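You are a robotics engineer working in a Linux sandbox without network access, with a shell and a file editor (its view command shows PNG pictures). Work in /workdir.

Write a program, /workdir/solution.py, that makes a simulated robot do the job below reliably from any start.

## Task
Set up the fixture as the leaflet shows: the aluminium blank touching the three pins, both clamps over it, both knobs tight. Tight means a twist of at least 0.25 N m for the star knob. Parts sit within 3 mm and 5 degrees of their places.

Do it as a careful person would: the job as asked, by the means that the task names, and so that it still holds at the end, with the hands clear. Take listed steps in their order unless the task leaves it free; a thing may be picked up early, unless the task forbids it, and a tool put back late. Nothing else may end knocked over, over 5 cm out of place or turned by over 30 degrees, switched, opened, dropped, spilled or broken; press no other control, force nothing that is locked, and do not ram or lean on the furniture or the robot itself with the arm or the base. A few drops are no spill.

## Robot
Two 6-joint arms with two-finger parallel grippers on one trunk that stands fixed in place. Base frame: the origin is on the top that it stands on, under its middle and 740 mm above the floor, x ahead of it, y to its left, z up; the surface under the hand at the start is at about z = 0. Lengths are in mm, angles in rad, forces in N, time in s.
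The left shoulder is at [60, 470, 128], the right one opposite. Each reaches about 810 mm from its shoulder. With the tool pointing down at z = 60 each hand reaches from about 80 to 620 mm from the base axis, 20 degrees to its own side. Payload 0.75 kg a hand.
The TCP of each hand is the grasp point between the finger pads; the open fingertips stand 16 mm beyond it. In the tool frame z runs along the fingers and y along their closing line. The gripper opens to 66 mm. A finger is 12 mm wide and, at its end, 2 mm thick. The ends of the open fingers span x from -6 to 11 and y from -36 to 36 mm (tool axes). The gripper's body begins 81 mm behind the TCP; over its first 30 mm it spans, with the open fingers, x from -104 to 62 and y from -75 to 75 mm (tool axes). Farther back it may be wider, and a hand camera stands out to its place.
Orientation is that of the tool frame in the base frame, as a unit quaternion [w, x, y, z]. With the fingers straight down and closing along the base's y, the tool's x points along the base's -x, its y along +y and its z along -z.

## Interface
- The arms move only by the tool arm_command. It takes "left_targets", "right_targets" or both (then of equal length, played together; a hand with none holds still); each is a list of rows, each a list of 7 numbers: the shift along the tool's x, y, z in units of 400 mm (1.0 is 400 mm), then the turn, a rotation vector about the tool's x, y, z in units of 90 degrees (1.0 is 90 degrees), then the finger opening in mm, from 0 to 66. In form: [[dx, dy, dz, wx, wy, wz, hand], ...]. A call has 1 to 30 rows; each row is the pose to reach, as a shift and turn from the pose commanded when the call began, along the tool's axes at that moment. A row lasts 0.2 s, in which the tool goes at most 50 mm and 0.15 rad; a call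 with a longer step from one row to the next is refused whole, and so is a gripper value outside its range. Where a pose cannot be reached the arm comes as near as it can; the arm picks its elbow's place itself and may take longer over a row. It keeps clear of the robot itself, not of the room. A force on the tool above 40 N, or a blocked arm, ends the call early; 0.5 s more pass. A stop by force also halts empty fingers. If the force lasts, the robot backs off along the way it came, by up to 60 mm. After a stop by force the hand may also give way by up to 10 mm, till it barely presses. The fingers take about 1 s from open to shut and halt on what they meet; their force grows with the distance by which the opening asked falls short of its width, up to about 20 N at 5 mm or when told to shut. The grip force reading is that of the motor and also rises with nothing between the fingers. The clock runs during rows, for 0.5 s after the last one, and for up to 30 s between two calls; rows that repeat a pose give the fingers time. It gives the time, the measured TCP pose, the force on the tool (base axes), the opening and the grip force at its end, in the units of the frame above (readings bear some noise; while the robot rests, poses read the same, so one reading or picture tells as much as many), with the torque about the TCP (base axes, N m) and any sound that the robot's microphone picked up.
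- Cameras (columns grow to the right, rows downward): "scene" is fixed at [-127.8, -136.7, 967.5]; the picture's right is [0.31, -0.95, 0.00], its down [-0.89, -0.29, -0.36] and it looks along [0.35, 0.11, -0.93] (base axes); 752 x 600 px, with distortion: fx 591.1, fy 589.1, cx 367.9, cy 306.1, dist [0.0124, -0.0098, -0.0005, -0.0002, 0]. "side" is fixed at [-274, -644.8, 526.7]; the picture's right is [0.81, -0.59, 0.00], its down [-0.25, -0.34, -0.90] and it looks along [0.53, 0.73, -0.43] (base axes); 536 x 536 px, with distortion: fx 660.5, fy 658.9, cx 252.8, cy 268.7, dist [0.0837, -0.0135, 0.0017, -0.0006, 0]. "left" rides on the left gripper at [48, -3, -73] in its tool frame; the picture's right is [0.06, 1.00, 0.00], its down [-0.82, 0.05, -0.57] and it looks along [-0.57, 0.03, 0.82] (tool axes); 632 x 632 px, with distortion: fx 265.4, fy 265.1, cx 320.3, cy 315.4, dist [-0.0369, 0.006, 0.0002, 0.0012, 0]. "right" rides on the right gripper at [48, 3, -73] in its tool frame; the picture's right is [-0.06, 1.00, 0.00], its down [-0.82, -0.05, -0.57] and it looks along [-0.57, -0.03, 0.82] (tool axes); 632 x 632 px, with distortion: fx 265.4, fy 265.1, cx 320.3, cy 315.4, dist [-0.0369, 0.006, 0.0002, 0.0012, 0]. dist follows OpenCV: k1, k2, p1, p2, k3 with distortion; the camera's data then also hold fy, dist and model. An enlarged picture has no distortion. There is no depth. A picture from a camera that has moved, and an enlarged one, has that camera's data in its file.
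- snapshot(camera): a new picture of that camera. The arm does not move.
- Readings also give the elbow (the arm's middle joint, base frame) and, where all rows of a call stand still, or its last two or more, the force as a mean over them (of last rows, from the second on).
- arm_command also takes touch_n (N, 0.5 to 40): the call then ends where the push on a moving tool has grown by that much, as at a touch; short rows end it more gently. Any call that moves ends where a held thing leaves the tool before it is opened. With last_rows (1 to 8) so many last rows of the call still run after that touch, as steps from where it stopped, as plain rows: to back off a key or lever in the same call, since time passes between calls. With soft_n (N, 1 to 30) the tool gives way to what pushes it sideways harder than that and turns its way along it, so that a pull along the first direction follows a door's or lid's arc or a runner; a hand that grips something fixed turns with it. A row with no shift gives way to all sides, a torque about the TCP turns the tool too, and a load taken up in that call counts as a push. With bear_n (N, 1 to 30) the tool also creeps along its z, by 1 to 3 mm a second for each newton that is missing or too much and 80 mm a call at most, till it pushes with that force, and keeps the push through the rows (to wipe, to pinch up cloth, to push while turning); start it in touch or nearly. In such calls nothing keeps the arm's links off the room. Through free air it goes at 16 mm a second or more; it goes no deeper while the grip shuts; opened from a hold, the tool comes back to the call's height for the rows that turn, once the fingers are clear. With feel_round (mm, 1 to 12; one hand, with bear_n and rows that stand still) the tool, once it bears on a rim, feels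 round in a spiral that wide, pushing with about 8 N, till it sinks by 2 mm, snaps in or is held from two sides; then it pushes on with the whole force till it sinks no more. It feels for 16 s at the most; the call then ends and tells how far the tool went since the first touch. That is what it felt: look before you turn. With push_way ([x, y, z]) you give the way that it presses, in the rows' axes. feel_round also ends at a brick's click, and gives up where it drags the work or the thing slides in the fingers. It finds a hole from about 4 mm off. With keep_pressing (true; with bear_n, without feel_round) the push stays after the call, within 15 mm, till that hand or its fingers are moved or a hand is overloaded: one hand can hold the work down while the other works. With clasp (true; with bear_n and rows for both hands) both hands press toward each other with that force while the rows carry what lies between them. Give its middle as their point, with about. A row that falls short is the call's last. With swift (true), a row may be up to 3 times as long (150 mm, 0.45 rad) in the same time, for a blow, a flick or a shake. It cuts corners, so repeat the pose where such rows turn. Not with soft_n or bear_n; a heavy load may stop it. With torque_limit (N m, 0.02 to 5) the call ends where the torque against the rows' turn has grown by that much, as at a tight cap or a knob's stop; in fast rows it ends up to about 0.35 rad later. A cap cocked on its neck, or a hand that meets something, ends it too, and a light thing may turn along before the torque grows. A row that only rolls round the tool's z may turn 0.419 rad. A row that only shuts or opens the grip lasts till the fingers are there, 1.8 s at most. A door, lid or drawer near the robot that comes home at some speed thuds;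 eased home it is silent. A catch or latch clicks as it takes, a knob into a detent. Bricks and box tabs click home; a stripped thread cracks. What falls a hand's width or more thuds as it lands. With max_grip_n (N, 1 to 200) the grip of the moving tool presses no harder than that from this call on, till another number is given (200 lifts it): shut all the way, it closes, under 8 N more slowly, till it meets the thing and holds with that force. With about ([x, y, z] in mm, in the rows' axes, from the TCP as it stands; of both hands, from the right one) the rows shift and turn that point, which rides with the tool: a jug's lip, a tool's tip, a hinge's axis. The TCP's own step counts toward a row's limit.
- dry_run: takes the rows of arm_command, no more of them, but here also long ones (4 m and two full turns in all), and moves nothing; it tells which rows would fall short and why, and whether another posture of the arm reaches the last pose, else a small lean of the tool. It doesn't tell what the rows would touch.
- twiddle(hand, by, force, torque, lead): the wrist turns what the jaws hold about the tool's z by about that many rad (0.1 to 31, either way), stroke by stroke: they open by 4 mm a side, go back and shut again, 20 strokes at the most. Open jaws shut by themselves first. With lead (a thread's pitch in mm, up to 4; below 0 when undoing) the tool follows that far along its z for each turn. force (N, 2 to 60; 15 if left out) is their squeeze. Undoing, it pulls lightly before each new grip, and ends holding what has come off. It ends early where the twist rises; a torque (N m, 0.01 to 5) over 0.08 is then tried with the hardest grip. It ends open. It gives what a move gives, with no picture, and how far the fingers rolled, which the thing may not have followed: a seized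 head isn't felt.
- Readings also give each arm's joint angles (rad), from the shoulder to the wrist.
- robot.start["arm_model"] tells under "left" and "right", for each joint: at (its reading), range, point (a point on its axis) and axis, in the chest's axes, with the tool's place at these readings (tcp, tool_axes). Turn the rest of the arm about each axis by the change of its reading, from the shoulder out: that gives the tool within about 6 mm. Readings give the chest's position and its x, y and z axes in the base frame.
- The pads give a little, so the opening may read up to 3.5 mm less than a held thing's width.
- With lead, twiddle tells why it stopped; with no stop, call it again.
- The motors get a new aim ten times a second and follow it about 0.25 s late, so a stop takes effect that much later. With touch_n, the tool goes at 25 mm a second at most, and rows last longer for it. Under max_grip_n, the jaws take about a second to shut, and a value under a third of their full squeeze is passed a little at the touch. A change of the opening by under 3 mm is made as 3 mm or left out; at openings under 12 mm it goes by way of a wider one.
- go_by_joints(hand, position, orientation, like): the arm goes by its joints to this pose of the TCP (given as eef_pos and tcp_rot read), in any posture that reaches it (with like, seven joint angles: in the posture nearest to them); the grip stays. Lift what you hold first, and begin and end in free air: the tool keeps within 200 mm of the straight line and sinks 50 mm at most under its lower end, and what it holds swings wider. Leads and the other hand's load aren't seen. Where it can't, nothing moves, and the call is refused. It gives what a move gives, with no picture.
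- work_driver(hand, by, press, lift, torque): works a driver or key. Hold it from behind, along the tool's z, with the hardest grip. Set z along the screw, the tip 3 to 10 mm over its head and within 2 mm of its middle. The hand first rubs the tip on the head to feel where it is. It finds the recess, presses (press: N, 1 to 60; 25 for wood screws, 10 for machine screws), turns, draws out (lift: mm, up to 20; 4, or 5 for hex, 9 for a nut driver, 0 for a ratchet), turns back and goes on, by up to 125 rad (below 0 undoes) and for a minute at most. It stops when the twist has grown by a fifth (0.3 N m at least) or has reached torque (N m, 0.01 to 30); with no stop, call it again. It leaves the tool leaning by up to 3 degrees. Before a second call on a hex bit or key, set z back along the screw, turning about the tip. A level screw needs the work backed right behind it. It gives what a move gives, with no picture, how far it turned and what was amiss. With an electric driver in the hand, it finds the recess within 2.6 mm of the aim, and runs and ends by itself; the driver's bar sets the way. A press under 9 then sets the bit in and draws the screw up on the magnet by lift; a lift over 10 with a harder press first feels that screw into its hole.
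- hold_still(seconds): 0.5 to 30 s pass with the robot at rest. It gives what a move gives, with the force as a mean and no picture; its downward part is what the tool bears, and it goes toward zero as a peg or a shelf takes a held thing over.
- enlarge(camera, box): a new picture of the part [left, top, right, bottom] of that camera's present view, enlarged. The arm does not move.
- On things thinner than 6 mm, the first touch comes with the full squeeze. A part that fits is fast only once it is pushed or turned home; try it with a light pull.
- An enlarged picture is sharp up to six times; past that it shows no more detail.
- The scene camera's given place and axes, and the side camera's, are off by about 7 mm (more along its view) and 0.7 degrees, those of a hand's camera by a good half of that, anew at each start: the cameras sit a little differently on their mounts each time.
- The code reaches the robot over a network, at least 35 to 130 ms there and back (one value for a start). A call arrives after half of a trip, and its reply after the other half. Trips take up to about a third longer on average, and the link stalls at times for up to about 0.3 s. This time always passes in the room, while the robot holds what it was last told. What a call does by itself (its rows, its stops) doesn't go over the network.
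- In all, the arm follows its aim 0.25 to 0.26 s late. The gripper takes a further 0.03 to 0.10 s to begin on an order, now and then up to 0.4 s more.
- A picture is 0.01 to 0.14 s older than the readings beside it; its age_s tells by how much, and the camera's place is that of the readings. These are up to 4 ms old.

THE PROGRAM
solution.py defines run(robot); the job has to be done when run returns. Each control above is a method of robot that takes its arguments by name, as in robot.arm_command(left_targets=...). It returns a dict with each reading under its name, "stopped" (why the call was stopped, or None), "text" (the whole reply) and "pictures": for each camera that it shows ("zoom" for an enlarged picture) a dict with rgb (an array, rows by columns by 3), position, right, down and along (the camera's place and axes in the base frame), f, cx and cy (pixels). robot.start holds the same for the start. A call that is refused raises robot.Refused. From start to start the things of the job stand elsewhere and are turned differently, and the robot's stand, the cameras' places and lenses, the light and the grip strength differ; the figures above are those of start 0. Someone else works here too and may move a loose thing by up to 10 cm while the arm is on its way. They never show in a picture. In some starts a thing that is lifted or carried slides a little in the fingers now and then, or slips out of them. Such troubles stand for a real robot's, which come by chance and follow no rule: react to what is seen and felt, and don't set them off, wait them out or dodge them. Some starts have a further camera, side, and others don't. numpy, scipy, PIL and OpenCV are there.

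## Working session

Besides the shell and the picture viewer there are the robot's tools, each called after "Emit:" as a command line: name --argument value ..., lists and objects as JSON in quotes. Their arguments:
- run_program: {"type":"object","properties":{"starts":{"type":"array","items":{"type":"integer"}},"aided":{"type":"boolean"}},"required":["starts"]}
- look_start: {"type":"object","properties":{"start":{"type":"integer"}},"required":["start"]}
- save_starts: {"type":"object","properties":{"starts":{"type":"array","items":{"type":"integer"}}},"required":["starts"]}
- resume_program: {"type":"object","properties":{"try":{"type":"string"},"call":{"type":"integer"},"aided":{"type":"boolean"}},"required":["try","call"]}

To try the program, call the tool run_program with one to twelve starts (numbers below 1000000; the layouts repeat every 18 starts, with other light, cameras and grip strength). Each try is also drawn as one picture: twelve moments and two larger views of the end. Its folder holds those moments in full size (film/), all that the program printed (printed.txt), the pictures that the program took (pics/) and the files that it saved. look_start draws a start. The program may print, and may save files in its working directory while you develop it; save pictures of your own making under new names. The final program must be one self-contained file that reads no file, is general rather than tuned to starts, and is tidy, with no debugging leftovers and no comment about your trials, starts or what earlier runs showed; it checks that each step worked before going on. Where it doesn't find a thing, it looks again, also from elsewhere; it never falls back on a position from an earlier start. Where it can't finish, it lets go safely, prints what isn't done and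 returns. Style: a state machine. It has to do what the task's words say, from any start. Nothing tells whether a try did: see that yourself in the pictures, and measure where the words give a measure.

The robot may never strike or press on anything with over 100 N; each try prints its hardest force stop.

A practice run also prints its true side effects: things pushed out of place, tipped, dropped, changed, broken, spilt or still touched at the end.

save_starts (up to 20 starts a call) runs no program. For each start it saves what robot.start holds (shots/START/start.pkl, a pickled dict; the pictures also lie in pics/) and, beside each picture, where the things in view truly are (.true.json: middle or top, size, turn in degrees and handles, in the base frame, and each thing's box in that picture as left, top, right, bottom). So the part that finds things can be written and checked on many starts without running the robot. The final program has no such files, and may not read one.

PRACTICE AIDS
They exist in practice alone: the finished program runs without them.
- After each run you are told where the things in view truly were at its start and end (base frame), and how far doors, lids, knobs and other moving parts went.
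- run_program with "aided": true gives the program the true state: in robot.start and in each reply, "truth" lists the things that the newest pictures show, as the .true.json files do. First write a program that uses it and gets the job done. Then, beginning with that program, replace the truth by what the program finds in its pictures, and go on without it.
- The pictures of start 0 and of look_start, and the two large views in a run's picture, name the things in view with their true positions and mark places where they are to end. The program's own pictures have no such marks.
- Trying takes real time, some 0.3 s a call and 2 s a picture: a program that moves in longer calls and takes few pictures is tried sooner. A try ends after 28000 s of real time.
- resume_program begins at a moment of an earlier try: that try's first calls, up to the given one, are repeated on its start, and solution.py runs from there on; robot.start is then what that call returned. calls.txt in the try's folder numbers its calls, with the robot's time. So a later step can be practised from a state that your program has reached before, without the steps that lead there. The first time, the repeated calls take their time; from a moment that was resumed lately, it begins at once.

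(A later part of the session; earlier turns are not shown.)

```bash
cd /workdir && cat src/70_job.py
```

```text
# ---------------------------------------------------------------- the state machine

SURVEYS = ([(300, 170, 280), (430, 250, 280), (150, 250, 280)],
           [(370, 350, 240), (390, 90, 240), (270, 90, 240), (170, 150, 240), (230, 320, 240)])
TIGHT = 0.36                                        # N m, with a margin over what is asked
MOST_TROUBLES, MOST_GRASPS, MOST_SURVEYS = 14, 18, 4        # for each step


class State(enum.Enum):
    SURVEY = "look the table over"
    CALIBRATE = "calibrate the arms on the plate"
    NEXT = "turn to the next step"
    LOCATE = "take a close look at a part"
    GRASP = "pick the part up"
    RELAY = "put it down where it is easier to take"
    SEAT = "put it in its place"
    VERIFY = "see whether it sits well"
    TIGHTEN = "screw the knob down"
    RECOVER = "get back to a safe state"
    CHECK = "look the whole fixture over"
    GIVE_UP = "let go"
    DONE = "done"


class Job:
    """Each state is a method of its name that returns the next state, or raises Trouble."""

    def __init__(self, robot):
        self.robot, self.arms = robot, [Arm(robot, side) for side in ("left", "right")]
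        self.rig, self.terrain = Rig(self.arms), Terrain(self.arms)
        self.planner = Planner(self.arms, self.rig, self.terrain)
        self.arm, self.step, self.calibrated = self.arms[0], None, set()
        self.done = {}                              # the finished steps, with their parts' poses on the plate
        self.shots, self.hints = [], {}             # the last survey, and where it suggests parts of each kind
        self.snags = []                             # the places where a part could not be taken since then
        self.find = self.plan = None                # the part to take, and how
        self.held = None                            # its pose in the tool frame, while it is held
        self.left_at = None                         # its pose on the plate, once it has been let go there
        self.tight, self.shunned, self.trouble = False, [], None
        self.troubles = self.grasps = self.surveys = 0

    def run(self):
        state = State.SURVEY
        while state is not State.DONE:
            try:
                state = getattr(self, state.name.lower())()
            except (Trouble, self.robot.Refused) as trouble:
                self.trouble, self.troubles = trouble, self.troubles + 1
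                state = (State.DONE if state is State.GIVE_UP
                         else State.RECOVER if self.troubles <= MOST_TROUBLES else State.GIVE_UP)
        for step in STEPS:
            if step not in self.done:
                print(f"Not done: {step.name}" + (f" ({self.trouble})" if step is self.step else ""))

    # ------------------------------------------------------------ states

    def survey(self):
        if self.surveys == MOST_SURVEYS:
            self.trouble = Trouble("the plate or the part was not found")
            return State.GIVE_UP
        stops, self.surveys = SURVEYS[self.surveys % 2], self.surveys + 1
        self.shots, self.hints, self.snags = [], {}, []
        for arm in sorted(self.arms, key=lambda arm: arm is not self.arm):
            self.arm = arm
            arm.grip(OPEN)
            for stop in [pose((x, arm.sign * y, z), down(0)) for x, y, z in stops] + [arm.parking]:
                self.travel(stop) if self.calibrated else arm.go(stop)
                self.shots.append(Shot(arm))
                if arm not in self.calibrated:
                    self.rig.see_fingers(arm, self.shots[-1].picture)
                self.sight_plate(self.shots[-1])
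        if self.rig.plate is None:
            return State.SURVEY
        self.map_survey()
        return State.CALIBRATE

    def calibrate(self):
        for arm in self.arms[::-1]:
            if arm not in self.calibrated:
                self.use(arm)
                for distance, roll in ((140, 0), (100, 1.4), (100, -1.4)):
                    if self.sight_plate(self.look_at(self.rig.plate[:3, 3], distance, roll)) is not None:
                        self.calibrated.add(arm)
                if arm not in self.calibrated:
                    return State.SURVEY
                self.map_survey()
        return State.NEXT

    def next(self):
        step = next((step for step in STEPS if step not in self.done), None)
        if step is not self.step:
            self.step, self.left_at, self.tight, self.shunned = step, None, False, []
            self.troubles = self.grasps = self.surveys = 0
        return State.CHECK if step is None else State.LOCATE

    def locate(self):
        kind, hints = self.step.kind, self.hints_of(self.step.kind)
        if not hints:
            return State.SURVEY
        place = hints.pop(0)
        self.use(min(self.arms, key=lambda arm: stretch(arm, place[:2]) + (arm is not self.arm)))
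        self.arm.grip(OPEN)
        shot = self.look_at(place, 115, np.clip(self.arm.q[5], -1.5, 1.5))
        finds = self.loose_parts(shot, kind, place, 170)
        plain = [find for find in finds if find.score > PLAIN]
        if not plain:
            hints[:0] = [find.place for find in finds[:1] if find.score > 0.45 and length(find.place - place) > 30]
            return State.LOCATE
        self.find = min(plain, key=lambda find: length(find.place - place))
        hints[:] = [hint for hint in hints if length(hint - self.find.place) > 40]
        self.terrain.see(shot.view(), self.fixture() + [(kind.body, self.find.pose)], self.find.place)
        return State.GRASP

    def grasp(self):
        kind, self.grasps = self.step.kind, self.grasps + 1
        if self.grasps > MOST_GRASPS:
            return State.GIVE_UP
        self.terrain.build(self.fixture())
        self.plan = plan = self.planner.grasp(self.step, self.find, self.shunned)
        if plan is None:
            raise Trouble("there is no way to take the part to its place")
        arm, grip = plan.arm, plan.grip
        self.use(arm)
        arm.grip(plan.opening)
        self.shunned.append(plan)
        for _ in range(3):
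            self.travel(self.hover(plan.goal, carry(plan.part, kind.body.corners)))
            finds = self.loose_parts(Shot(arm), kind, self.find.place, 45)
            if not finds or finds[0].score < PLAIN - 0.1:
                raise Trouble("the part is not where it was")
            self.find, before = finds[0], plan.goal
            plan.follow(self.find)
            change = step_between(before, plan.goal)
            if length(change[3:]) > 15 * DEG or length(change[:3]) > 25 or abs(change[2]) > 8:
                return State.GRASP
            if length(change[:2]) < 4:
                break
        above = up(plan.goal, (arm.tool - plan.goal)[2, 3])
        arm.settle(above, within=1.2)
        if arm.press(up(plan.goal, 1), lag=4) > 3.5:
            raise Trouble("the fingers came down on something")
        if arm.force[2] > 7:
            arm.ease()
        else:
            arm.settle(plan.goal, within=0.9)
        arm.grip(0)
        if not grip.fits(arm.width):
            raise Trouble("the fingers did not close on the part")
        self.held = moved(grip.held, step_between(grip.held, inverse(arm.tool) @ plan.part) * [1, 0, 1, 0, 1, 0])
        arm.go(up(arm.tool, 20), pace=CAREFUL)
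        self.sight_load(Shot(arm))
        self.find = None
        if not plan.direct:
            return State.RELAY
        self.shunned.remove(plan)
        return State.SEAT

    def relay(self):
        arm, plan, kind = self.arm, self.plan, self.step.kind
        for _ in range(4):
            place = self.planner.put_down(arm, self.step, plan.grip, self.held, plan.stances, plan.receiver)
            if place is None:
                raise Trouble("there is no room to put the part down")
            self.travel(up(place @ inverse(self.held), 25))
            shot = Shot(arm)
            self.sight_load(shot)
            middle = carry(place, kind.middle)
            self.terrain.see(shot.view([(kind.body, shot.tool @ self.held)], 3), self.fixture(), middle)
            self.terrain.build(self.fixture())
            goal = place @ inverse(self.held)
            if (self.terrain.space[cells(middle)] > kind.radius
                    and self.planner.effort(arm, up(goal, 5), plan.grip.release) < math.inf):
                break
        arm.settle(up(goal, 10), within=0.8)
        arm.press(up(goal, -8), lag=4)
        self.let_go()
        self.hints_of(kind).insert(0, middle)
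        return State.LOCATE

    def seat(self):
        arm, step = self.arm, self.step
        seats = self.planner.seats(arm, step, self.plan.grip, self.held)
        seat = next((seat for _, seat in seats[:4] if arm.reaches(self.rig.plate @ seat @ inverse(self.held))), None)
        if seat is None:
            return State.RELAY
        near = shifted(seat, [3, -3, 0]) if step.kind is BLANK else seat
        self.travel(up(self.rig.plate @ near @ inverse(self.held), step.entry + HOVER))
        goal, tip = self.sight_seat(near)
        if length((goal - arm.tool)[:2, 3]) > 12:
            return State.SEAT
        arm.settle(up(goal, step.entry + 8), tip, 1.0)
        for aside in (0, 0, X, -X, Y, -Y):
            goal, tip = self.sight_seat(near)
            goal = shifted(goal, aside)
            arm.settle(up(goal, step.entry + 3), tip)
            depth = -0.5 if step.kind is BLANK else 3
            if arm.press(up(goal, step.entry - 5), tip) < 2 and arm.press(up(goal, -depth), tip) < depth + 3:
                break
            arm.ease()
            arm.go(up(arm.tool, (goal - arm.tool)[2, 3] + step.entry + 7), pace=SLOW)
        else:
            raise Trouble("the part does not go into its place")
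        if step.kind is BLANK:
            self.slide_home(shifted(goal, self.rig.plate[:3, :3] @ (seat - near)[:3, 3]))
        self.left_at = seat
        self.let_go()
        return State.VERIFY

    def verify(self):
        step, seat = self.step, self.left_at
        seen = self.sight_seated(Shot(self.arm), step, seat)
        if seen is None:
            seen = self.sight_seated(self.look_at(carry(self.rig.plate, seat[:3, 3]), 100, 0), step, seat)
        if seen is not None and step.kind is KNOB:
            self.left_at = level(*seat[:2, 3], np.clip(seen[2, 3], CLAMP_HEIGHT, THREAD_START), yaw_of(seen))
            if not self.tight:
                return State.TIGHTEN
            if seen[2, 3] > CLAMP_HEIGHT + 4.5:
                self.tight = False
                raise Trouble("the knob is stiff but not down")
        if seen is not None and (step.kind is KNOB or step.sits_well(seat, seen, min(0.2 * self.grasps, 1))):
            self.done[step] = seat
            self.terrain.build(self.fixture())
            return State.NEXT
        self.left_at, self.tight = None, False
        self.hints_of(step.kind).insert(0, carry(self.rig.plate, seat[:3, 3]))
        if seen is None:
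            raise Trouble("the part is not in its place")
        self.find = Find(step.kind, "upright", self.rig.plate @ seen, PLATE_HEIGHT, 1.0)
        return State.GRASP

    def tighten(self):
        arm, sixth = self.arm, math.pi / 3
        low, high = self.planner.free_rolls(arm, self.screwing_pose(self.rig.plate))
        if high - low < 1.5 * sixth:
            raise Trouble("there is no room to turn the knob")
        arm.grip(SCREWING.opening)
        friction, turned, stiff = 0.1, 0.0, False
        while not self.tight:
            if turned > 65:
                raise Trouble("the knob turns without getting tight")
            roll = arm.chain.backward(self.screwing_pose(self.rig.plate))[0][5]
            back = int(roll > high - 0.9) if stiff else math.floor((roll - low) / sixth)
            self.take_knob(roll - back * sixth)
            start = arm.q[5]
            if stiff:
                self.tight, stiff = self.wrench(friction, min(high, start + 0.9)), False
            else:
                try:
                    arm.roll(high - start, torque_limit=0.3)
                    friction = float(np.clip(arm.twist, 0.08, 0.2))
                except Stopped:
                    stiff = True
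            angle = arm.q[5] - start
            drop = min(angle / (2 * math.pi) * THREAD_LEAD, self.left_at[2, 3] - CLAMP_HEIGHT)
            self.left_at, turned = self.left_at @ level(0, 0, -drop, -angle), turned + max(angle, 2)
            arm.grip(SCREWING.opening)
        self.left_at[2, 3] = CLAMP_HEIGHT
        arm.go(up(arm.tool, 45), pace=CAREFUL)
        return State.VERIFY

    def recover(self):
        arm = self.arm
        if self.held is not None and self.plan.grip.fits(arm.width):
            arm.go(up(arm.tool, 30), pace=CAREFUL)
            return State.RELAY
        if self.held is not None or self.find is not None:
            place = arm.tool[:3, 3] * [1, 1, 0] if self.held is not None else self.find.place
            self.hints_of(self.step.kind).insert(0, place)
            self.snags += [place] * (self.held is None)
        self.held = self.find = None
        arm.grip(min(max(arm.width + 12, arm.opening), OPEN))
        arm.go(self.planner.at_height(arm, arm.tool, max(arm.tool[2, 3], 100)), pace=CAREFUL)
        if len(self.calibrated) < len(self.arms):
            return State.SURVEY
        return State.NEXT if self.left_at is None else State.VERIFY

    def check(self):
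        doubts = list(STEPS)
        for roll in (0, 1.5, -1.5):
            shot = self.look_at(self.rig.plate[:3, 3], 120, roll)
            doubts = [step for step in doubts if (seen := self.sight_seated(shot, step, self.done[step])) is None
                      or not step.sits_well(self.done[step], seen, 1.2)]
            if not doubts:
                break
        for step in doubts:
            print(f"In doubt: {step.name}")
        self.travel(self.arm.parking)
        return State.DONE

    def give_up(self):
        arm = self.arm
        if self.held is not None:
            arm.press(up(arm.tool, -arm.tool[2, 3]), lag=4)
            self.let_go()
        arm.grip(OPEN)
        self.travel(arm.parking)
        return State.DONE

    # ------------------------------------------------------------ moves

    def use(self, arm):
        """Makes this the working arm, and parks the other."""
        if arm is not self.arm:
            self.travel(self.arm.parking)
            self.arm = arm

    def travel(self, goal):
        arm, loaded = self.arm, self.held is not None
        load = carry(self.held, self.step.kind.body.frame(6)) if loaded else np.zeros((0, 3))
        for _ in range(3):
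            miss = step_between(arm.tool, goal)
            if length(miss[:3]) < 6 and length(miss[3:]) < 3 * DEG:
                return
            arm.go(*self.planner.route(arm, goal, load), pace=CARRYING if loaded else FAST)
        if length((goal - arm.tool)[:3, 3]) > 20:
            raise Trouble("the arm does not get there")

    def hover(self, goal, corners):
        """The goal, raised till the fingertips clear the part with these corners and any clutter."""
        return up(goal, max(corners[:, 2].max(), CLUTTER_HEIGHT) + 13 - lowest(goal, self.arm.opening))

    def let_go(self):
        arm, self.held = self.arm, None
        arm.ease()
        arm.grip(self.plan.grip.release)
        arm.go(up(arm.tool, 50), pace=CAREFUL)

    def slide_home(self, home):
        """Slides the blank against the two pins and then against the third, and leans on them lightly."""
        self.arm.ease()
        for x, y in ((3, 0), (0, 1), (-2, 2), (-2, 2), (-2, 2), (-1, 1)):
            self.arm.go(shifted(home, self.rig.plate[:3, :3] @ [x, y, 0.5]), pace=SLOW)

    def screwing_pose(self, plate):
        """The tool's pose on the knob, with the roll that is nearest to its present one."""
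        poses = [plate @ self.left_at @ spin @ inverse(SCREWING.held) for spin in KNOB.spins]
        return min(poses, key=lambda T: abs(self.arm.chain.backward(T)[0][5] - self.arm.q[5]))

    def take_knob(self, roll):
        """Turns the open hand to that roll, centres it on the knob and shuts it."""
        arm = self.arm
        if abs(roll - arm.q[5]) > 0.2:
            arm.roll(roll - arm.q[5])
        plate = self.sight_plate(Shot(arm), [(KNOB.body, self.rig.plate @ self.left_at)])
        goal = self.screwing_pose(self.rig.plate if plate is None else plate)
        if (arm.tool - goal)[2, 3] > 10:
            arm.settle(up(goal, 20), within=1.2)
        arm.settle(goal, within=0.9)
        arm.grip(0)
        if not SCREWING.fits(arm.width):
            raise Trouble("the fingers did not close on the knob's flats")

    def wrench(self, friction, limit):
        """Turns the knob on in short steps, till it is tight or pries the fingers apart. Tells if it is tight."""
        arm, width, most = self.arm, self.arm.width, 0.0
        while arm.q[5] < limit and most < TIGHT and arm.width < width + 1.2:
            arm.roll(0.07)
            most = max(most, arm.twist - friction)
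        return most > 0.8 * TIGHT

    # ------------------------------------------------------------ looks

    def fixture(self, plate=None, without=None):
        """The solids of the plate and of what is on it."""
        plate = self.rig.plate if plate is None else plate
        return [(PLATE.body, plate), (STUD_RODS, plate)] + [
            (step.kind.body, plate @ seat) for step, seat in self.done.items() if step is not without]

    def map_survey(self):
        self.terrain.clutter[:] = True
        for shot in self.shots:
            self.terrain.see(shot.view(), self.fixture())
        self.terrain.build(self.fixture())

    def look_at(self, place, distance, roll):
        goal = self.planner.viewpoint(self.arm, place, distance, roll)
        if goal is None:
            raise Trouble("there is nowhere to look from")
        self.travel(goal)
        return Shot(self.arm)

    def loose_parts(self, shot, kind, near=None, within=math.inf):
        """The parts of that kind in the shot, other than those in place and those in the leaflets' pictures."""
        def wanted(place):
            return (((place[:2] > WORK_AREA[0]) & (place[:2] < WORK_AREA[1])).all()
                    and self.terrain.height(place) < 70 and (near is None or length((place - near)[:2]) < within))

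        covers = [(solid, T) for solid, T in self.fixture()[2:] if solid is not BLANK.body]
        search = functools.partial(find_parts, kind=kind, floor=self.planner.floor, wanted=wanted, former=self.find)
        finds = search(shot.view(self.fixture() if kind is KNOB else covers, 2.0))
        if near is not None and all(find.score < PLAIN for find in finds):
            finds += search(shot.view(covers, 2.0), split=True)
        for find in finds:
            find.score -= 0.05 * sum(length(find.place - snag) < 25 for snag in self.snags)
        return sorted(finds, key=lambda find: -find.score)

    def hints_of(self, kind):
        """The places that are still to be tried for such a part, the likeliest first."""
        if kind not in self.hints:
            self.hints[kind] = []
            finds = [find for shot in self.shots for find in self.loose_parts(shot, kind)]
            for find in sorted(finds, key=lambda find: -find.score):
                if find.score > 0.4 and all(length(find.place - hint) > 35 for hint in self.hints[kind]):
                    self.hints[kind].append(find.place)
        return self.hints[kind]

    def sight_plate(self, shot, covers=()):
        """Where the shot, which has to be the newest, shows the plate; None if it does not."""
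        def fitted(guess):
            view = shot.view([*covers, *self.fixture(guess)[1:]])
            return fit(view, PLATE, guess, spread(5, 5, 2, 2), (5, 3, 1.5, 0.8, 0.5))

        sightings = [fitted(self.rig.plate)] if shot.arm in self.calibrated else []
        if not sightings or sightings[0].score < 0.7:
            guess = find_plate(shot.view(covers))
            sightings += [] if guess is None else [fitted(guess)]
        seen = max(sightings, key=lambda sighting: sighting.score, default=None)
        if seen is None or seen.score < 0.6 or seen.count < 80:
            return None
        from_tool = inverse(shot.tool) @ seen.pose
        self.rig.see_plate(shot.arm, seen)
        return shot.tool @ from_tool

    def sight_load(self, shot):
        """Finds how the part lies in the fingers, where it may have slid. Tells whether that could be seen."""
        kind, view = self.step.kind, shot.view()
        if not self.plan.grip.fits(shot.width):
            raise Trouble("the part has slipped out")
        view.camera = shot.arm.mount
        pivot, sigma = carry(inverse(self.held), PINCH), np.r_[3, 1, 3, np.array([0.5, 1, 0.5]) * kind.wobble]
        seen = fit(view, kind, self.held, sigma, pivot=pivot)
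        if seen.score < 0.65:
            leans = (0,) if kind is PIN else (-20, 0, 20)
            starts = [pose(PINCH + [x, 0, z], turn(Y * lean * DEG)) @ pose(-PINCH) @ self.held
                      for x, z, lean in itertools.product((-5, 0, 5), (0, 5), leans)]
            seen = max([seen] + [fit(view, kind, T, sigma, pivot=pivot) for T in starts],
                       key=lambda other: (1 + other.score) * overlap(view, kind, other.pose) + 0.25 * (other is seen))
        if seen.score < 0.35:
            return False
        self.held = seen.pose
        return True

    def sight_seat(self, seat):
        """The tool pose that takes the held part to the seat, and the part's tip in the tool frame."""
        shot = Shot(self.arm)
        if not self.sight_load(shot):
            raise Trouble("the part is not seen in the fingers")
        plate = self.sight_plate(shot, [(self.step.kind.body, shot.tool @ self.held)])
        goal = (self.rig.plate if plate is None else plate) @ seat @ inverse(self.held)
        return goal, carry(self.held, self.step.tip)

    def sight_seated(self, shot, step, seat):
        """The pose on the plate of the part that should be at the seat; None if it is not seen there."""
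        kind = step.kind
        plate = self.sight_plate(shot, [(kind.body, self.rig.plate @ seat)])
        plate = self.rig.plate if plate is None else plate
        higher = [(solid, T) for solid, T in self.fixture(plate, step)[2:]
                  if carry(T, solid.corners)[:, 2].max() > carry(plate @ seat, kind.body.corners)[:, 2].max() + 2]
        view = shot.view(higher)
        if kind is KNOB:
            starts = [plate @ level(*seat[:2, 3], z, yaw_of(seat) + yaw * DEG)
                      for z in (CLAMP_HEIGHT, THREAD_START) for yaw in (0, 20, 40)]
            seen = max((fit(view, kind, T, spread(0.5, 3, 1, 8), pivot=kind.middle) for T in starts),
                       key=Sighting.matched)
            there = coloured_share(view, kind, seen.pose, is_red) < 0.15
        else:
            seen = fit(view, kind, plate @ seat, spread(3, 3, 1, 4), (5, 3, 1.5, 0.8, 0.5), pivot=kind.middle)
            there = coloured_share(view, kind, seen.pose, kind.shade) > 0.35 and seen.score > 0.3
        return inverse(plate) @ seen.pose if there else None


def run(robot):
    Job(robot).run()
```

```bash
cd /workdir && cat src/00_head.py src/10_geometry.py src/20_things.py
```

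```text
"""Sets up the fixture: pins in A2, A4 and B1, the blank against them, a clamp and a knob on each stud.

Everything is found with the hand cameras, by fitting models of the things to their edges. The plate
also serves to calibrate the arms. `Job`, at the end of the file, is the state machine.
"""
import enum
import functools
import itertools
import math

import cv2
import numpy as np
from scipy.spatial.transform import Rotation
# ---------------------------------------------------------------- geometry
# Poses are 4 x 4 matrices; lengths are in mm, angles in rad.

X, Y, Z = np.eye(3)
DEG = math.pi / 180


def turn(vector):
    """The rotation matrix of a rotation vector."""
    return cv2.Rodrigues(np.asarray(vector, float))[0]


def turn_vector(matrix):
    return Rotation.from_matrix(matrix).as_rotvec()


def pose(place=(0, 0, 0), rotation=np.eye(3)):
    result = np.eye(4)
    result[:3, :3], result[:3, 3] = rotation, place
    return result


def level(x, y, z, yaw):
    return pose((x, y, z), turn(Z * yaw))


def inverse(T):
    return pose(-T[:3, :3].T @ T[:3, 3], T[:3, :3].T)


def carry(T, points):
    return np.asarray(points, float) @ T[:3, :3].T + T[:3, 3]


def moved(T, step):
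    """T shifted by step[:3] and turned about its own origin by step[3:], both in the outer axes."""
    return pose(T[:3, 3] + step[:3], turn(step[3:]) @ T[:3, :3])


def shifted(T, shift):
    return pose(T[:3, 3] + shift, T[:3, :3])


def up(T, height):
    return shifted(T, Z * height)


def down(yaw):
    """The rotation of a tool that points straight down. At yaw 0 its camera is on the robot's side."""
    return turn(Z * yaw) @ np.diag([-1.0, 1, -1])


def spins(count):
    return [level(0, 0, 0, k * 2 * math.pi / count) for k in range(count)]


def step_between(A, B):
    """The step with moved(A, step) == B."""
    return np.r_[B[:3, 3] - A[:3, 3], turn_vector(B[:3, :3] @ A[:3, :3].T)]


def yaw_of(T):
    return math.atan2(T[1, 0] - T[0, 1], T[0, 0] + T[1, 1])


def wrap(angle, period=2 * math.pi):
    return (angle + period / 2) % period - period / 2


def length(vector):
    return np.linalg.norm(vector, axis=-1)


def unit(vector):
    return vector / (length(vector)[..., None] + 1e-12)


def angle_between(a, b):
    return math.acos(np.clip(unit(a) @ unit(b), -1, 1))


def angle_about(axis, a, b):
    """The turn about the axis that takes direction a towards direction b."""
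    return math.atan2(axis @ np.cross(a, b), a @ b - (a @ axis) * (b @ axis))


def swing(a, b):
    """The least rotation that takes direction a to direction b."""
    return turn(unit(np.cross(a, b)) * angle_between(a, b))


def spread(xy, z, tilt, yaw):
    """Standard deviations of a pose, from mm and degrees."""
    return np.array([xy, xy, z, tilt * DEG, tilt * DEG, yaw * DEG])


def ring(radius, z, count=24):
    angles = np.arange(count) * 2 * math.pi / count
    return np.c_[radius * np.cos(angles), radius * np.sin(angles), np.full(count, float(z))]


def oblong(x0, x1, y0, y1, z):
    return np.array([[x0, y0, z], [x1, y0, z], [x1, y1, z], [x0, y1, z]], float)


def box(x0, x1, y0, y1, z0, z1):
    return [oblong(x0, x1, y0, y1, z) for z in (z0, z1)]


def rod(*steps):
    return [ring(radius, z) for radius, z in steps]


class Solid:
    """A body made of stacks of counter-clockwise outlines, each stack from the bottom up."""

    def __init__(self, *stacks):
        corners, self.faces, self.pieces = [], [], [np.concatenate(stack) for stack in stacks]
        for stack in stacks:
            count = len(stack[0])
            ids = len(corners) + np.arange(len(stack) * count).reshape(-1, count)
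            corners += list(np.concatenate(stack))
            self.faces += [ids[0, ::-1], ids[-1]]
            self.faces += [np.array([low[k - 1], low[k], high[k], high[k - 1]])
                           for low, high in zip(ids, ids[1:]) for k in range(count)]
        self.corners = np.array(corners)
        polygons = [self.corners[face] for face in self.faces]
        self.middles = np.array([p.mean(0) for p in polygons])
        self.normals = unit(np.array([np.cross(p, np.roll(p, -1, 0)).sum(0) for p in polygons]))
        owner = {(a, b): k for k, face in enumerate(self.faces) for a, b in zip(face, np.roll(face, -1))}
        self.edges = np.array([(a, b, k, owner[b, a]) for (a, b), k in owner.items()])

    def frame(self, spacing):
        """Points along all the edges, one for each cube of that size."""
        points = along_edges(*self.corners[self.edges[:, :2].T], spacing / 2)[0]
        return points[np.unique(np.round(points / spacing), axis=0, return_index=True)[1]]

    def facing(self, eye):
        return ((eye - self.middles) * self.normals).sum(1) > 0

    def contour(self, eye, spacing):
        """Points on the edges between faces seen and unseen from the eye, and their tangents."""
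        seen = self.facing(eye)
        edges = self.edges[seen[self.edges[:, 2]] & ~seen[self.edges[:, 3]]]
        return along_edges(self.corners[edges[:, 0]], self.corners[edges[:, 1]], spacing)

    def paint(self, mask, pixels, eye, which=True):
        """Fills the silhouette of the body, or of some of its faces, into the mask, given its corners' pixels."""
        fixed = np.round(np.clip(pixels, -1e4, 1e4) * 16).astype(np.int32)
        for k in np.nonzero(self.facing(eye) & which)[0]:
            cv2.fillPoly(mask, [fixed[self.faces[k]]], 1, shift=4)
        return mask


def along_edges(starts, ends, spacing):
    counts = np.maximum(1, np.round(length(ends - starts) / spacing)).astype(int)
    which = np.repeat(np.arange(len(counts)), counts)
    share = (np.arange(counts.sum()) - (np.cumsum(counts) - counts)[which] + 0.5) / counts[which]
    run = (ends - starts)[which]
    return starts[which] + share[:, None] * run, unit(run)


def along_loop(loop, spacing):
    return along_edges(loop, np.roll(loop, -1, 0), spacing)
# ---------------------------------------------------------------- the things of the job
# The plate's frame lies in the middle of its top face: x runs from column 1 to 6, y from row D to A.

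PLATE_HALF = np.array([102.0, 73.0])
PLATE_HEIGHT = 16.0
STUD_HEIGHT = 48.0
SHANK = 13.0
BLANK_HALF = np.array([54.0, 26.0, 10.0])
CLAMP_HEIGHT = 32.0
KNOB_HEIGHT = 22.0
THREAD_START = 39.0                                 # a knob slides down its stud to this height
THREAD_LEAD = 1.25
OPEN = 66.0
PINCH = np.array([4.0, 0, 10])                      # the point of the tool that is laid on a part

LIGHT = np.array([0.33, 0.34, 0.33])                # weights of red, green and blue
DARK = np.array([0.0, -0.3, -0.7])
GOLD = np.array([0.6, 0.4, -1])
WARM = np.array([1.0, 0, -1])
GREEN = np.array([-1.0, 2, -1])


def hole(name):
    return np.array([30.0 * int(name[1]) - 105, 45 - 30.0 * "ABCD".index(name[0]), 0])


PIN_HOLES = ("A2", "A4", "B1")
STUDS = {"D3": 90 * DEG, "B6": 180 * DEG}           # with the way that the clamp's nose points
HOLES = np.array([hole(row + column) for row in "ABCD" for column in "123456" if row + column not in STUDS])
LABELS = np.array([hole("A" + column) + 19.5 * Y for column in "123456"]
                  + [hole(row + "1") - 18 * X for row in "ABCD"])
BLANK_SEAT = pose((hole("B1")[0] + 8 + BLANK_HALF[0], hole("A2")[1] - 8 - BLANK_HALF[1], BLANK_HALF[2]))


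class Grip:
    """A way to hold a part. `held` is the part's pose in the tool frame; `cost` marks a makeshift."""

    def __init__(self, held, width, seats, cost):
        self.held, self.width, self.seats, self.cost = held, width, seats, cost
        self.opening, self.release = min(OPEN, width + 22), width + 9

    def fits(self, width):
        """Whether fingers that read this width can be holding the part so."""
        return self.width - 4.5 < width < self.width + 3.5


def grips(point, across, width, seating=-1, cost=0, pinch=PINCH, step=15):
    """The grips across one direction of a part, all round it. Those within `seating` degrees can seat it."""
    result = []
    for y, lean in itertools.product((across, -across), np.arange(-180, 180, step)):
        z = turn(across * lean * DEG) @ (Y if across[2] else -Z)
        rotation = np.array([np.cross(y, z), y, z]).T
        result.append(Grip(inverse(pose(point - rotation @ pinch, rotation)), width, abs(lean) <= seating, cost))
    return result


class Kind:
    """A kind of thing.

    shown: the piece that stands out in a picture; shade: tells its pixels from their tones;
    colour: the weights that make its edge; rims: loops on it, with the weights that drop towards their middle;
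    symmetry: how many turns about z leave it the same; rests: for each way in which it can lie,
    what is up then, and how often it has to be turned over from there; wobble: how far it turns in the fingers.
    """

    def __init__(self, stacks, shown, colour, shade=None, rims=(), symmetry=1, rests=(), holds=(), wobble=3 * DEG):
        self.body, self.shown, self.colour, self.shade = Solid(*stacks), Solid(*shown), np.array(colour), shade
        self.rims, self.spins, self.grips = [(loop[::-1], drop) for loop, drop in rims], spins(symmetry), holds
        self.middle, self.wobble = (self.shown.corners.min(0) + self.shown.corners.max(0)) / 2, wobble
        self.radius = length(self.body.corners - self.middle).max()
        self.rests, self.turnovers = {}, {}
        for rest, (top, self.turnovers[rest]) in dict(rests).items():
            rotation = swing(np.array(top, float), Z) if top[2] > -1 else turn(Y * math.pi)
            lowest = (self.body.corners @ rotation[2]).min()
            self.rests[rest] = pose([*-(rotation @ self.middle)[:2], -lowest], rotation)


def star(inset, z):
    angles = np.arange(48) * math.pi / 24
    radii = 16.6 + 2.4 * np.cos(6 * angles) - inset
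    return np.c_[radii * np.cos(angles), radii * np.sin(angles), np.full(48, float(z))]


def strap(inset, z):
    side = np.array([[-24 + inset, 12 - inset], [32, 12 - inset], [46 - inset, 7 - 0.7 * inset]])
    return np.c_[np.r_[side * [1, -1], side[::-1]], np.full(6, float(z))]


def slab(z):
    corners = [[1, 1], [-1, 1], [-1, -1], [1, -1]] * (PLATE_HALF - 6)
    arcs = ring(6, z, 12)
    return np.concatenate([arcs[np.arange(3 * k, 3 * k + 4) % 12] + [*c, 0] for k, c in enumerate(corners)])


def is_gold(light, warm, green):
    return (warm > 0.3) & (green > 0.28 * warm + 0.03 - 0.5 * np.clip(light - 0.3, 0, 0.2))


def is_silver(light, warm, green):
    return (light > -0.15) & (warm > 0.13) & (warm < 0.5) & (abs(green) < 0.15)


def is_red(light, warm, green):
    return (green < -0.35) & (warm > 0.45)


def is_grey(light, warm, green):
    return (light < 0.45) & (warm > 0.16) & (warm < 0.5) & (abs(green) < 0.17)


def is_table(light, warm, green):
    return (warm < 0.14) & (abs(green) < 0.14) & (1.5 * warm - light < 0.8)


PIN_HEAD = rod((8, SHANK), (8, 35.5), (6.5, 37))
PIN = Kind([rod((4, 0), (5, 1), (5, SHANK)), PIN_HEAD], [PIN_HEAD], GOLD, is_gold,
           rims=[(PIN_HEAD[1], -GOLD)], symmetry=24, rests={"upright": (Z, 0), "side": (X, 1)}, wobble=0.5 * DEG,
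           holds=grips(27 * Z, Y, 16, seating=15) + grips(18 * Z, Y, 16, cost=2) + grips(33 * Z, Y, 16, cost=2)
           + grips(6 * Z, Y, 10, cost=4) + grips(18.5 * Z, Z, 37, cost=4))

BLANK = Kind([box(-54, 54, -26, 26, -10, 10)], [box(-54, 54, -26, 26, 9.7, 9.8)], (1, 0, 0), is_silver, symmetry=2,
             rests={"upright": (Z, 0)},
             holds=grips(5 * Z, Y, 52, seating=15) + [
                 grip for x in (-25, 25) for grip in grips(np.array([x, 0, 3]), Y, 52, cost=4)])

CLAMP_PARTS = [box(-24, -14, -12, 12, 0, 20),
               [strap(0.6, 20), strap(0, 20.6), strap(0, 31.4), strap(0.6, CLAMP_HEIGHT)]]
CLAMP = Kind(CLAMP_PARTS, CLAMP_PARTS, (1, -0.6, -0.4), is_red,
             rests={"upright": ((-20, 0, 59.4), 0), "level": (Z, 0.3), "heel": (X, 1),
                    "left": (Y, 2), "right": (-Y, 2), "back": (-Z, 2)},
             holds=grips(np.array([8, 0, 28]), Y, 24, seating=15) + grips(np.array([14, 0, 26]), Z, 12)
             + [grip for x in (-17, 26) for grip in grips(np.array([x, 0, 26]), Y, 24, cost=4)]
             + grips(np.array([-19, 0, 16]), Z, 32, cost=4))

KNOB_STAR = [star(1, 10), star(0, 11), star(0, 21), star(1, KNOB_HEIGHT)]
KNOB = Kind([rod((10, 0), (10, 10)), KNOB_STAR], [KNOB_STAR], DARK, is_grey,
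            rims=[(ring(4.5, 21), LIGHT), (ring(4.5, 1)[::-1], LIGHT)], symmetry=6,
            rests={"upright": (Z, 0), "side": (Y, 1), "back": (-Z, 2),
                   "on one lobe": ((5, 0, 6), 1), "on two lobes": ((0, 5, 6), 1)},
            holds=grips(17 * Z, Y, 33, seating=0, cost=4, pinch=10 * Z) + grips(16 * Z, X, 38, seating=15, step=7.5))
SCREWING = next(grip for grip in KNOB.grips if grip.seats)

PLATE_SLAB = [slab(-PLATE_HEIGHT), slab(-0.8), slab(0) * [*(1 - 0.8 / PLATE_HALF), 1]]
PLATE = Kind([PLATE_SLAB], [PLATE_SLAB], DARK, rims=[(ring(5.2, -0.6, 16) + place, LIGHT) for place in HOLES])
STUD_RODS = Solid(*[[loop + hole(name) for loop in rod((4, 0), (4, STUD_HEIGHT))] for name in STUDS])


class Step:
    """A step of the leaflet. The seats are the part's poses on the plate that do equally well.

    The part's tip meets its mate `entry` mm over the seat. It sits well if it is down and none of its
    probes lies more than `slack` mm aside, beyond the play that it has towards its `stops`.
    """

    def __init__(self, name, kind, seat, variants, entry, tip, probes, slack, stops=(0, 0)):
        self.name, self.kind, self.entry, self.slack = name, kind, entry, slack
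        self.seats = [seat @ spin for spin in spins(variants)]
        self.tip, self.probes, self.stops = np.array(tip, float), np.array(probes, float), np.array(stops)

    def sits_well(self, seat, T, leeway=0.0):
        misses = carry(T, self.probes) - carry(seat, self.probes)
        aside = misses[:, :2] - self.stops * np.clip(misses[:, :2] * self.stops, 0, 2)
        return length(aside).max() < self.slack + leeway and -8 < misses[:, 2].mean() < 4 + leeway


STEPS = (
    [Step("pin in " + name, PIN, pose(hole(name) - SHANK * Z), 18, SHANK, (0, 0, 0), [25 * Z], 2.2)
     for name in PIN_HOLES]
    + [Step("blank against the pins", BLANK, BLANK_SEAT, 2, 24, (0, 0, -10), BLANK.shown.corners, 0.7, (-1, 1))]
    + [Step("clamp on " + name, CLAMP, level(*hole(name), yaw), 1, STUD_HEIGHT - 20, 20 * Z,
            [(-24, 0, CLAMP_HEIGHT), (46, 0, CLAMP_HEIGHT)], 2.5)
       for name, yaw in STUDS.items()]
    + [Step("knob tight on " + name, KNOB, pose(hole(name) + THREAD_START * Z), 12, STUD_HEIGHT - THREAD_START,
            (0, 0, 0), [16 * Z], 2.5) for name in STUDS])

# A finger from its root to its tip, in the tool frame: z, least and most x, and how far its inner
# and its outer face stand out from the opening.
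FINGER = np.array([[-70, -20, 20, 8.0, 26.0], [-52, -25, 26, 7.0, 25.5], [-45, -26, 29.5, 6.4, 25.5],
                   [-36, -21, 27, 5.5, 24.5], [-29, -18.2, 18.2, 4.8, 21.9], [16, -0.4, 9.4, -0.1, 1.3]])
# The rail, the camera, the bracket opposite to it, and the wrist.
GRIPPER = Solid(box(-40, 40, -75, 75, -111, -81), box(36, 62, -16, 16, -90, -62),
                box(-104, -35, -30, 30, -150, -81), box(-40, 40, -40, 40, -240, -111))


def fingers(opening):
    half = opening / 2
    return Solid([oblong(x0, x1, half + inner, half + outer, z) for z, x0, x1, inner, outer in FINGER],
                 [oblong(x0, x1, -half - outer, -half - inner, z) for z, x0, x1, inner, outer in FINGER])
```

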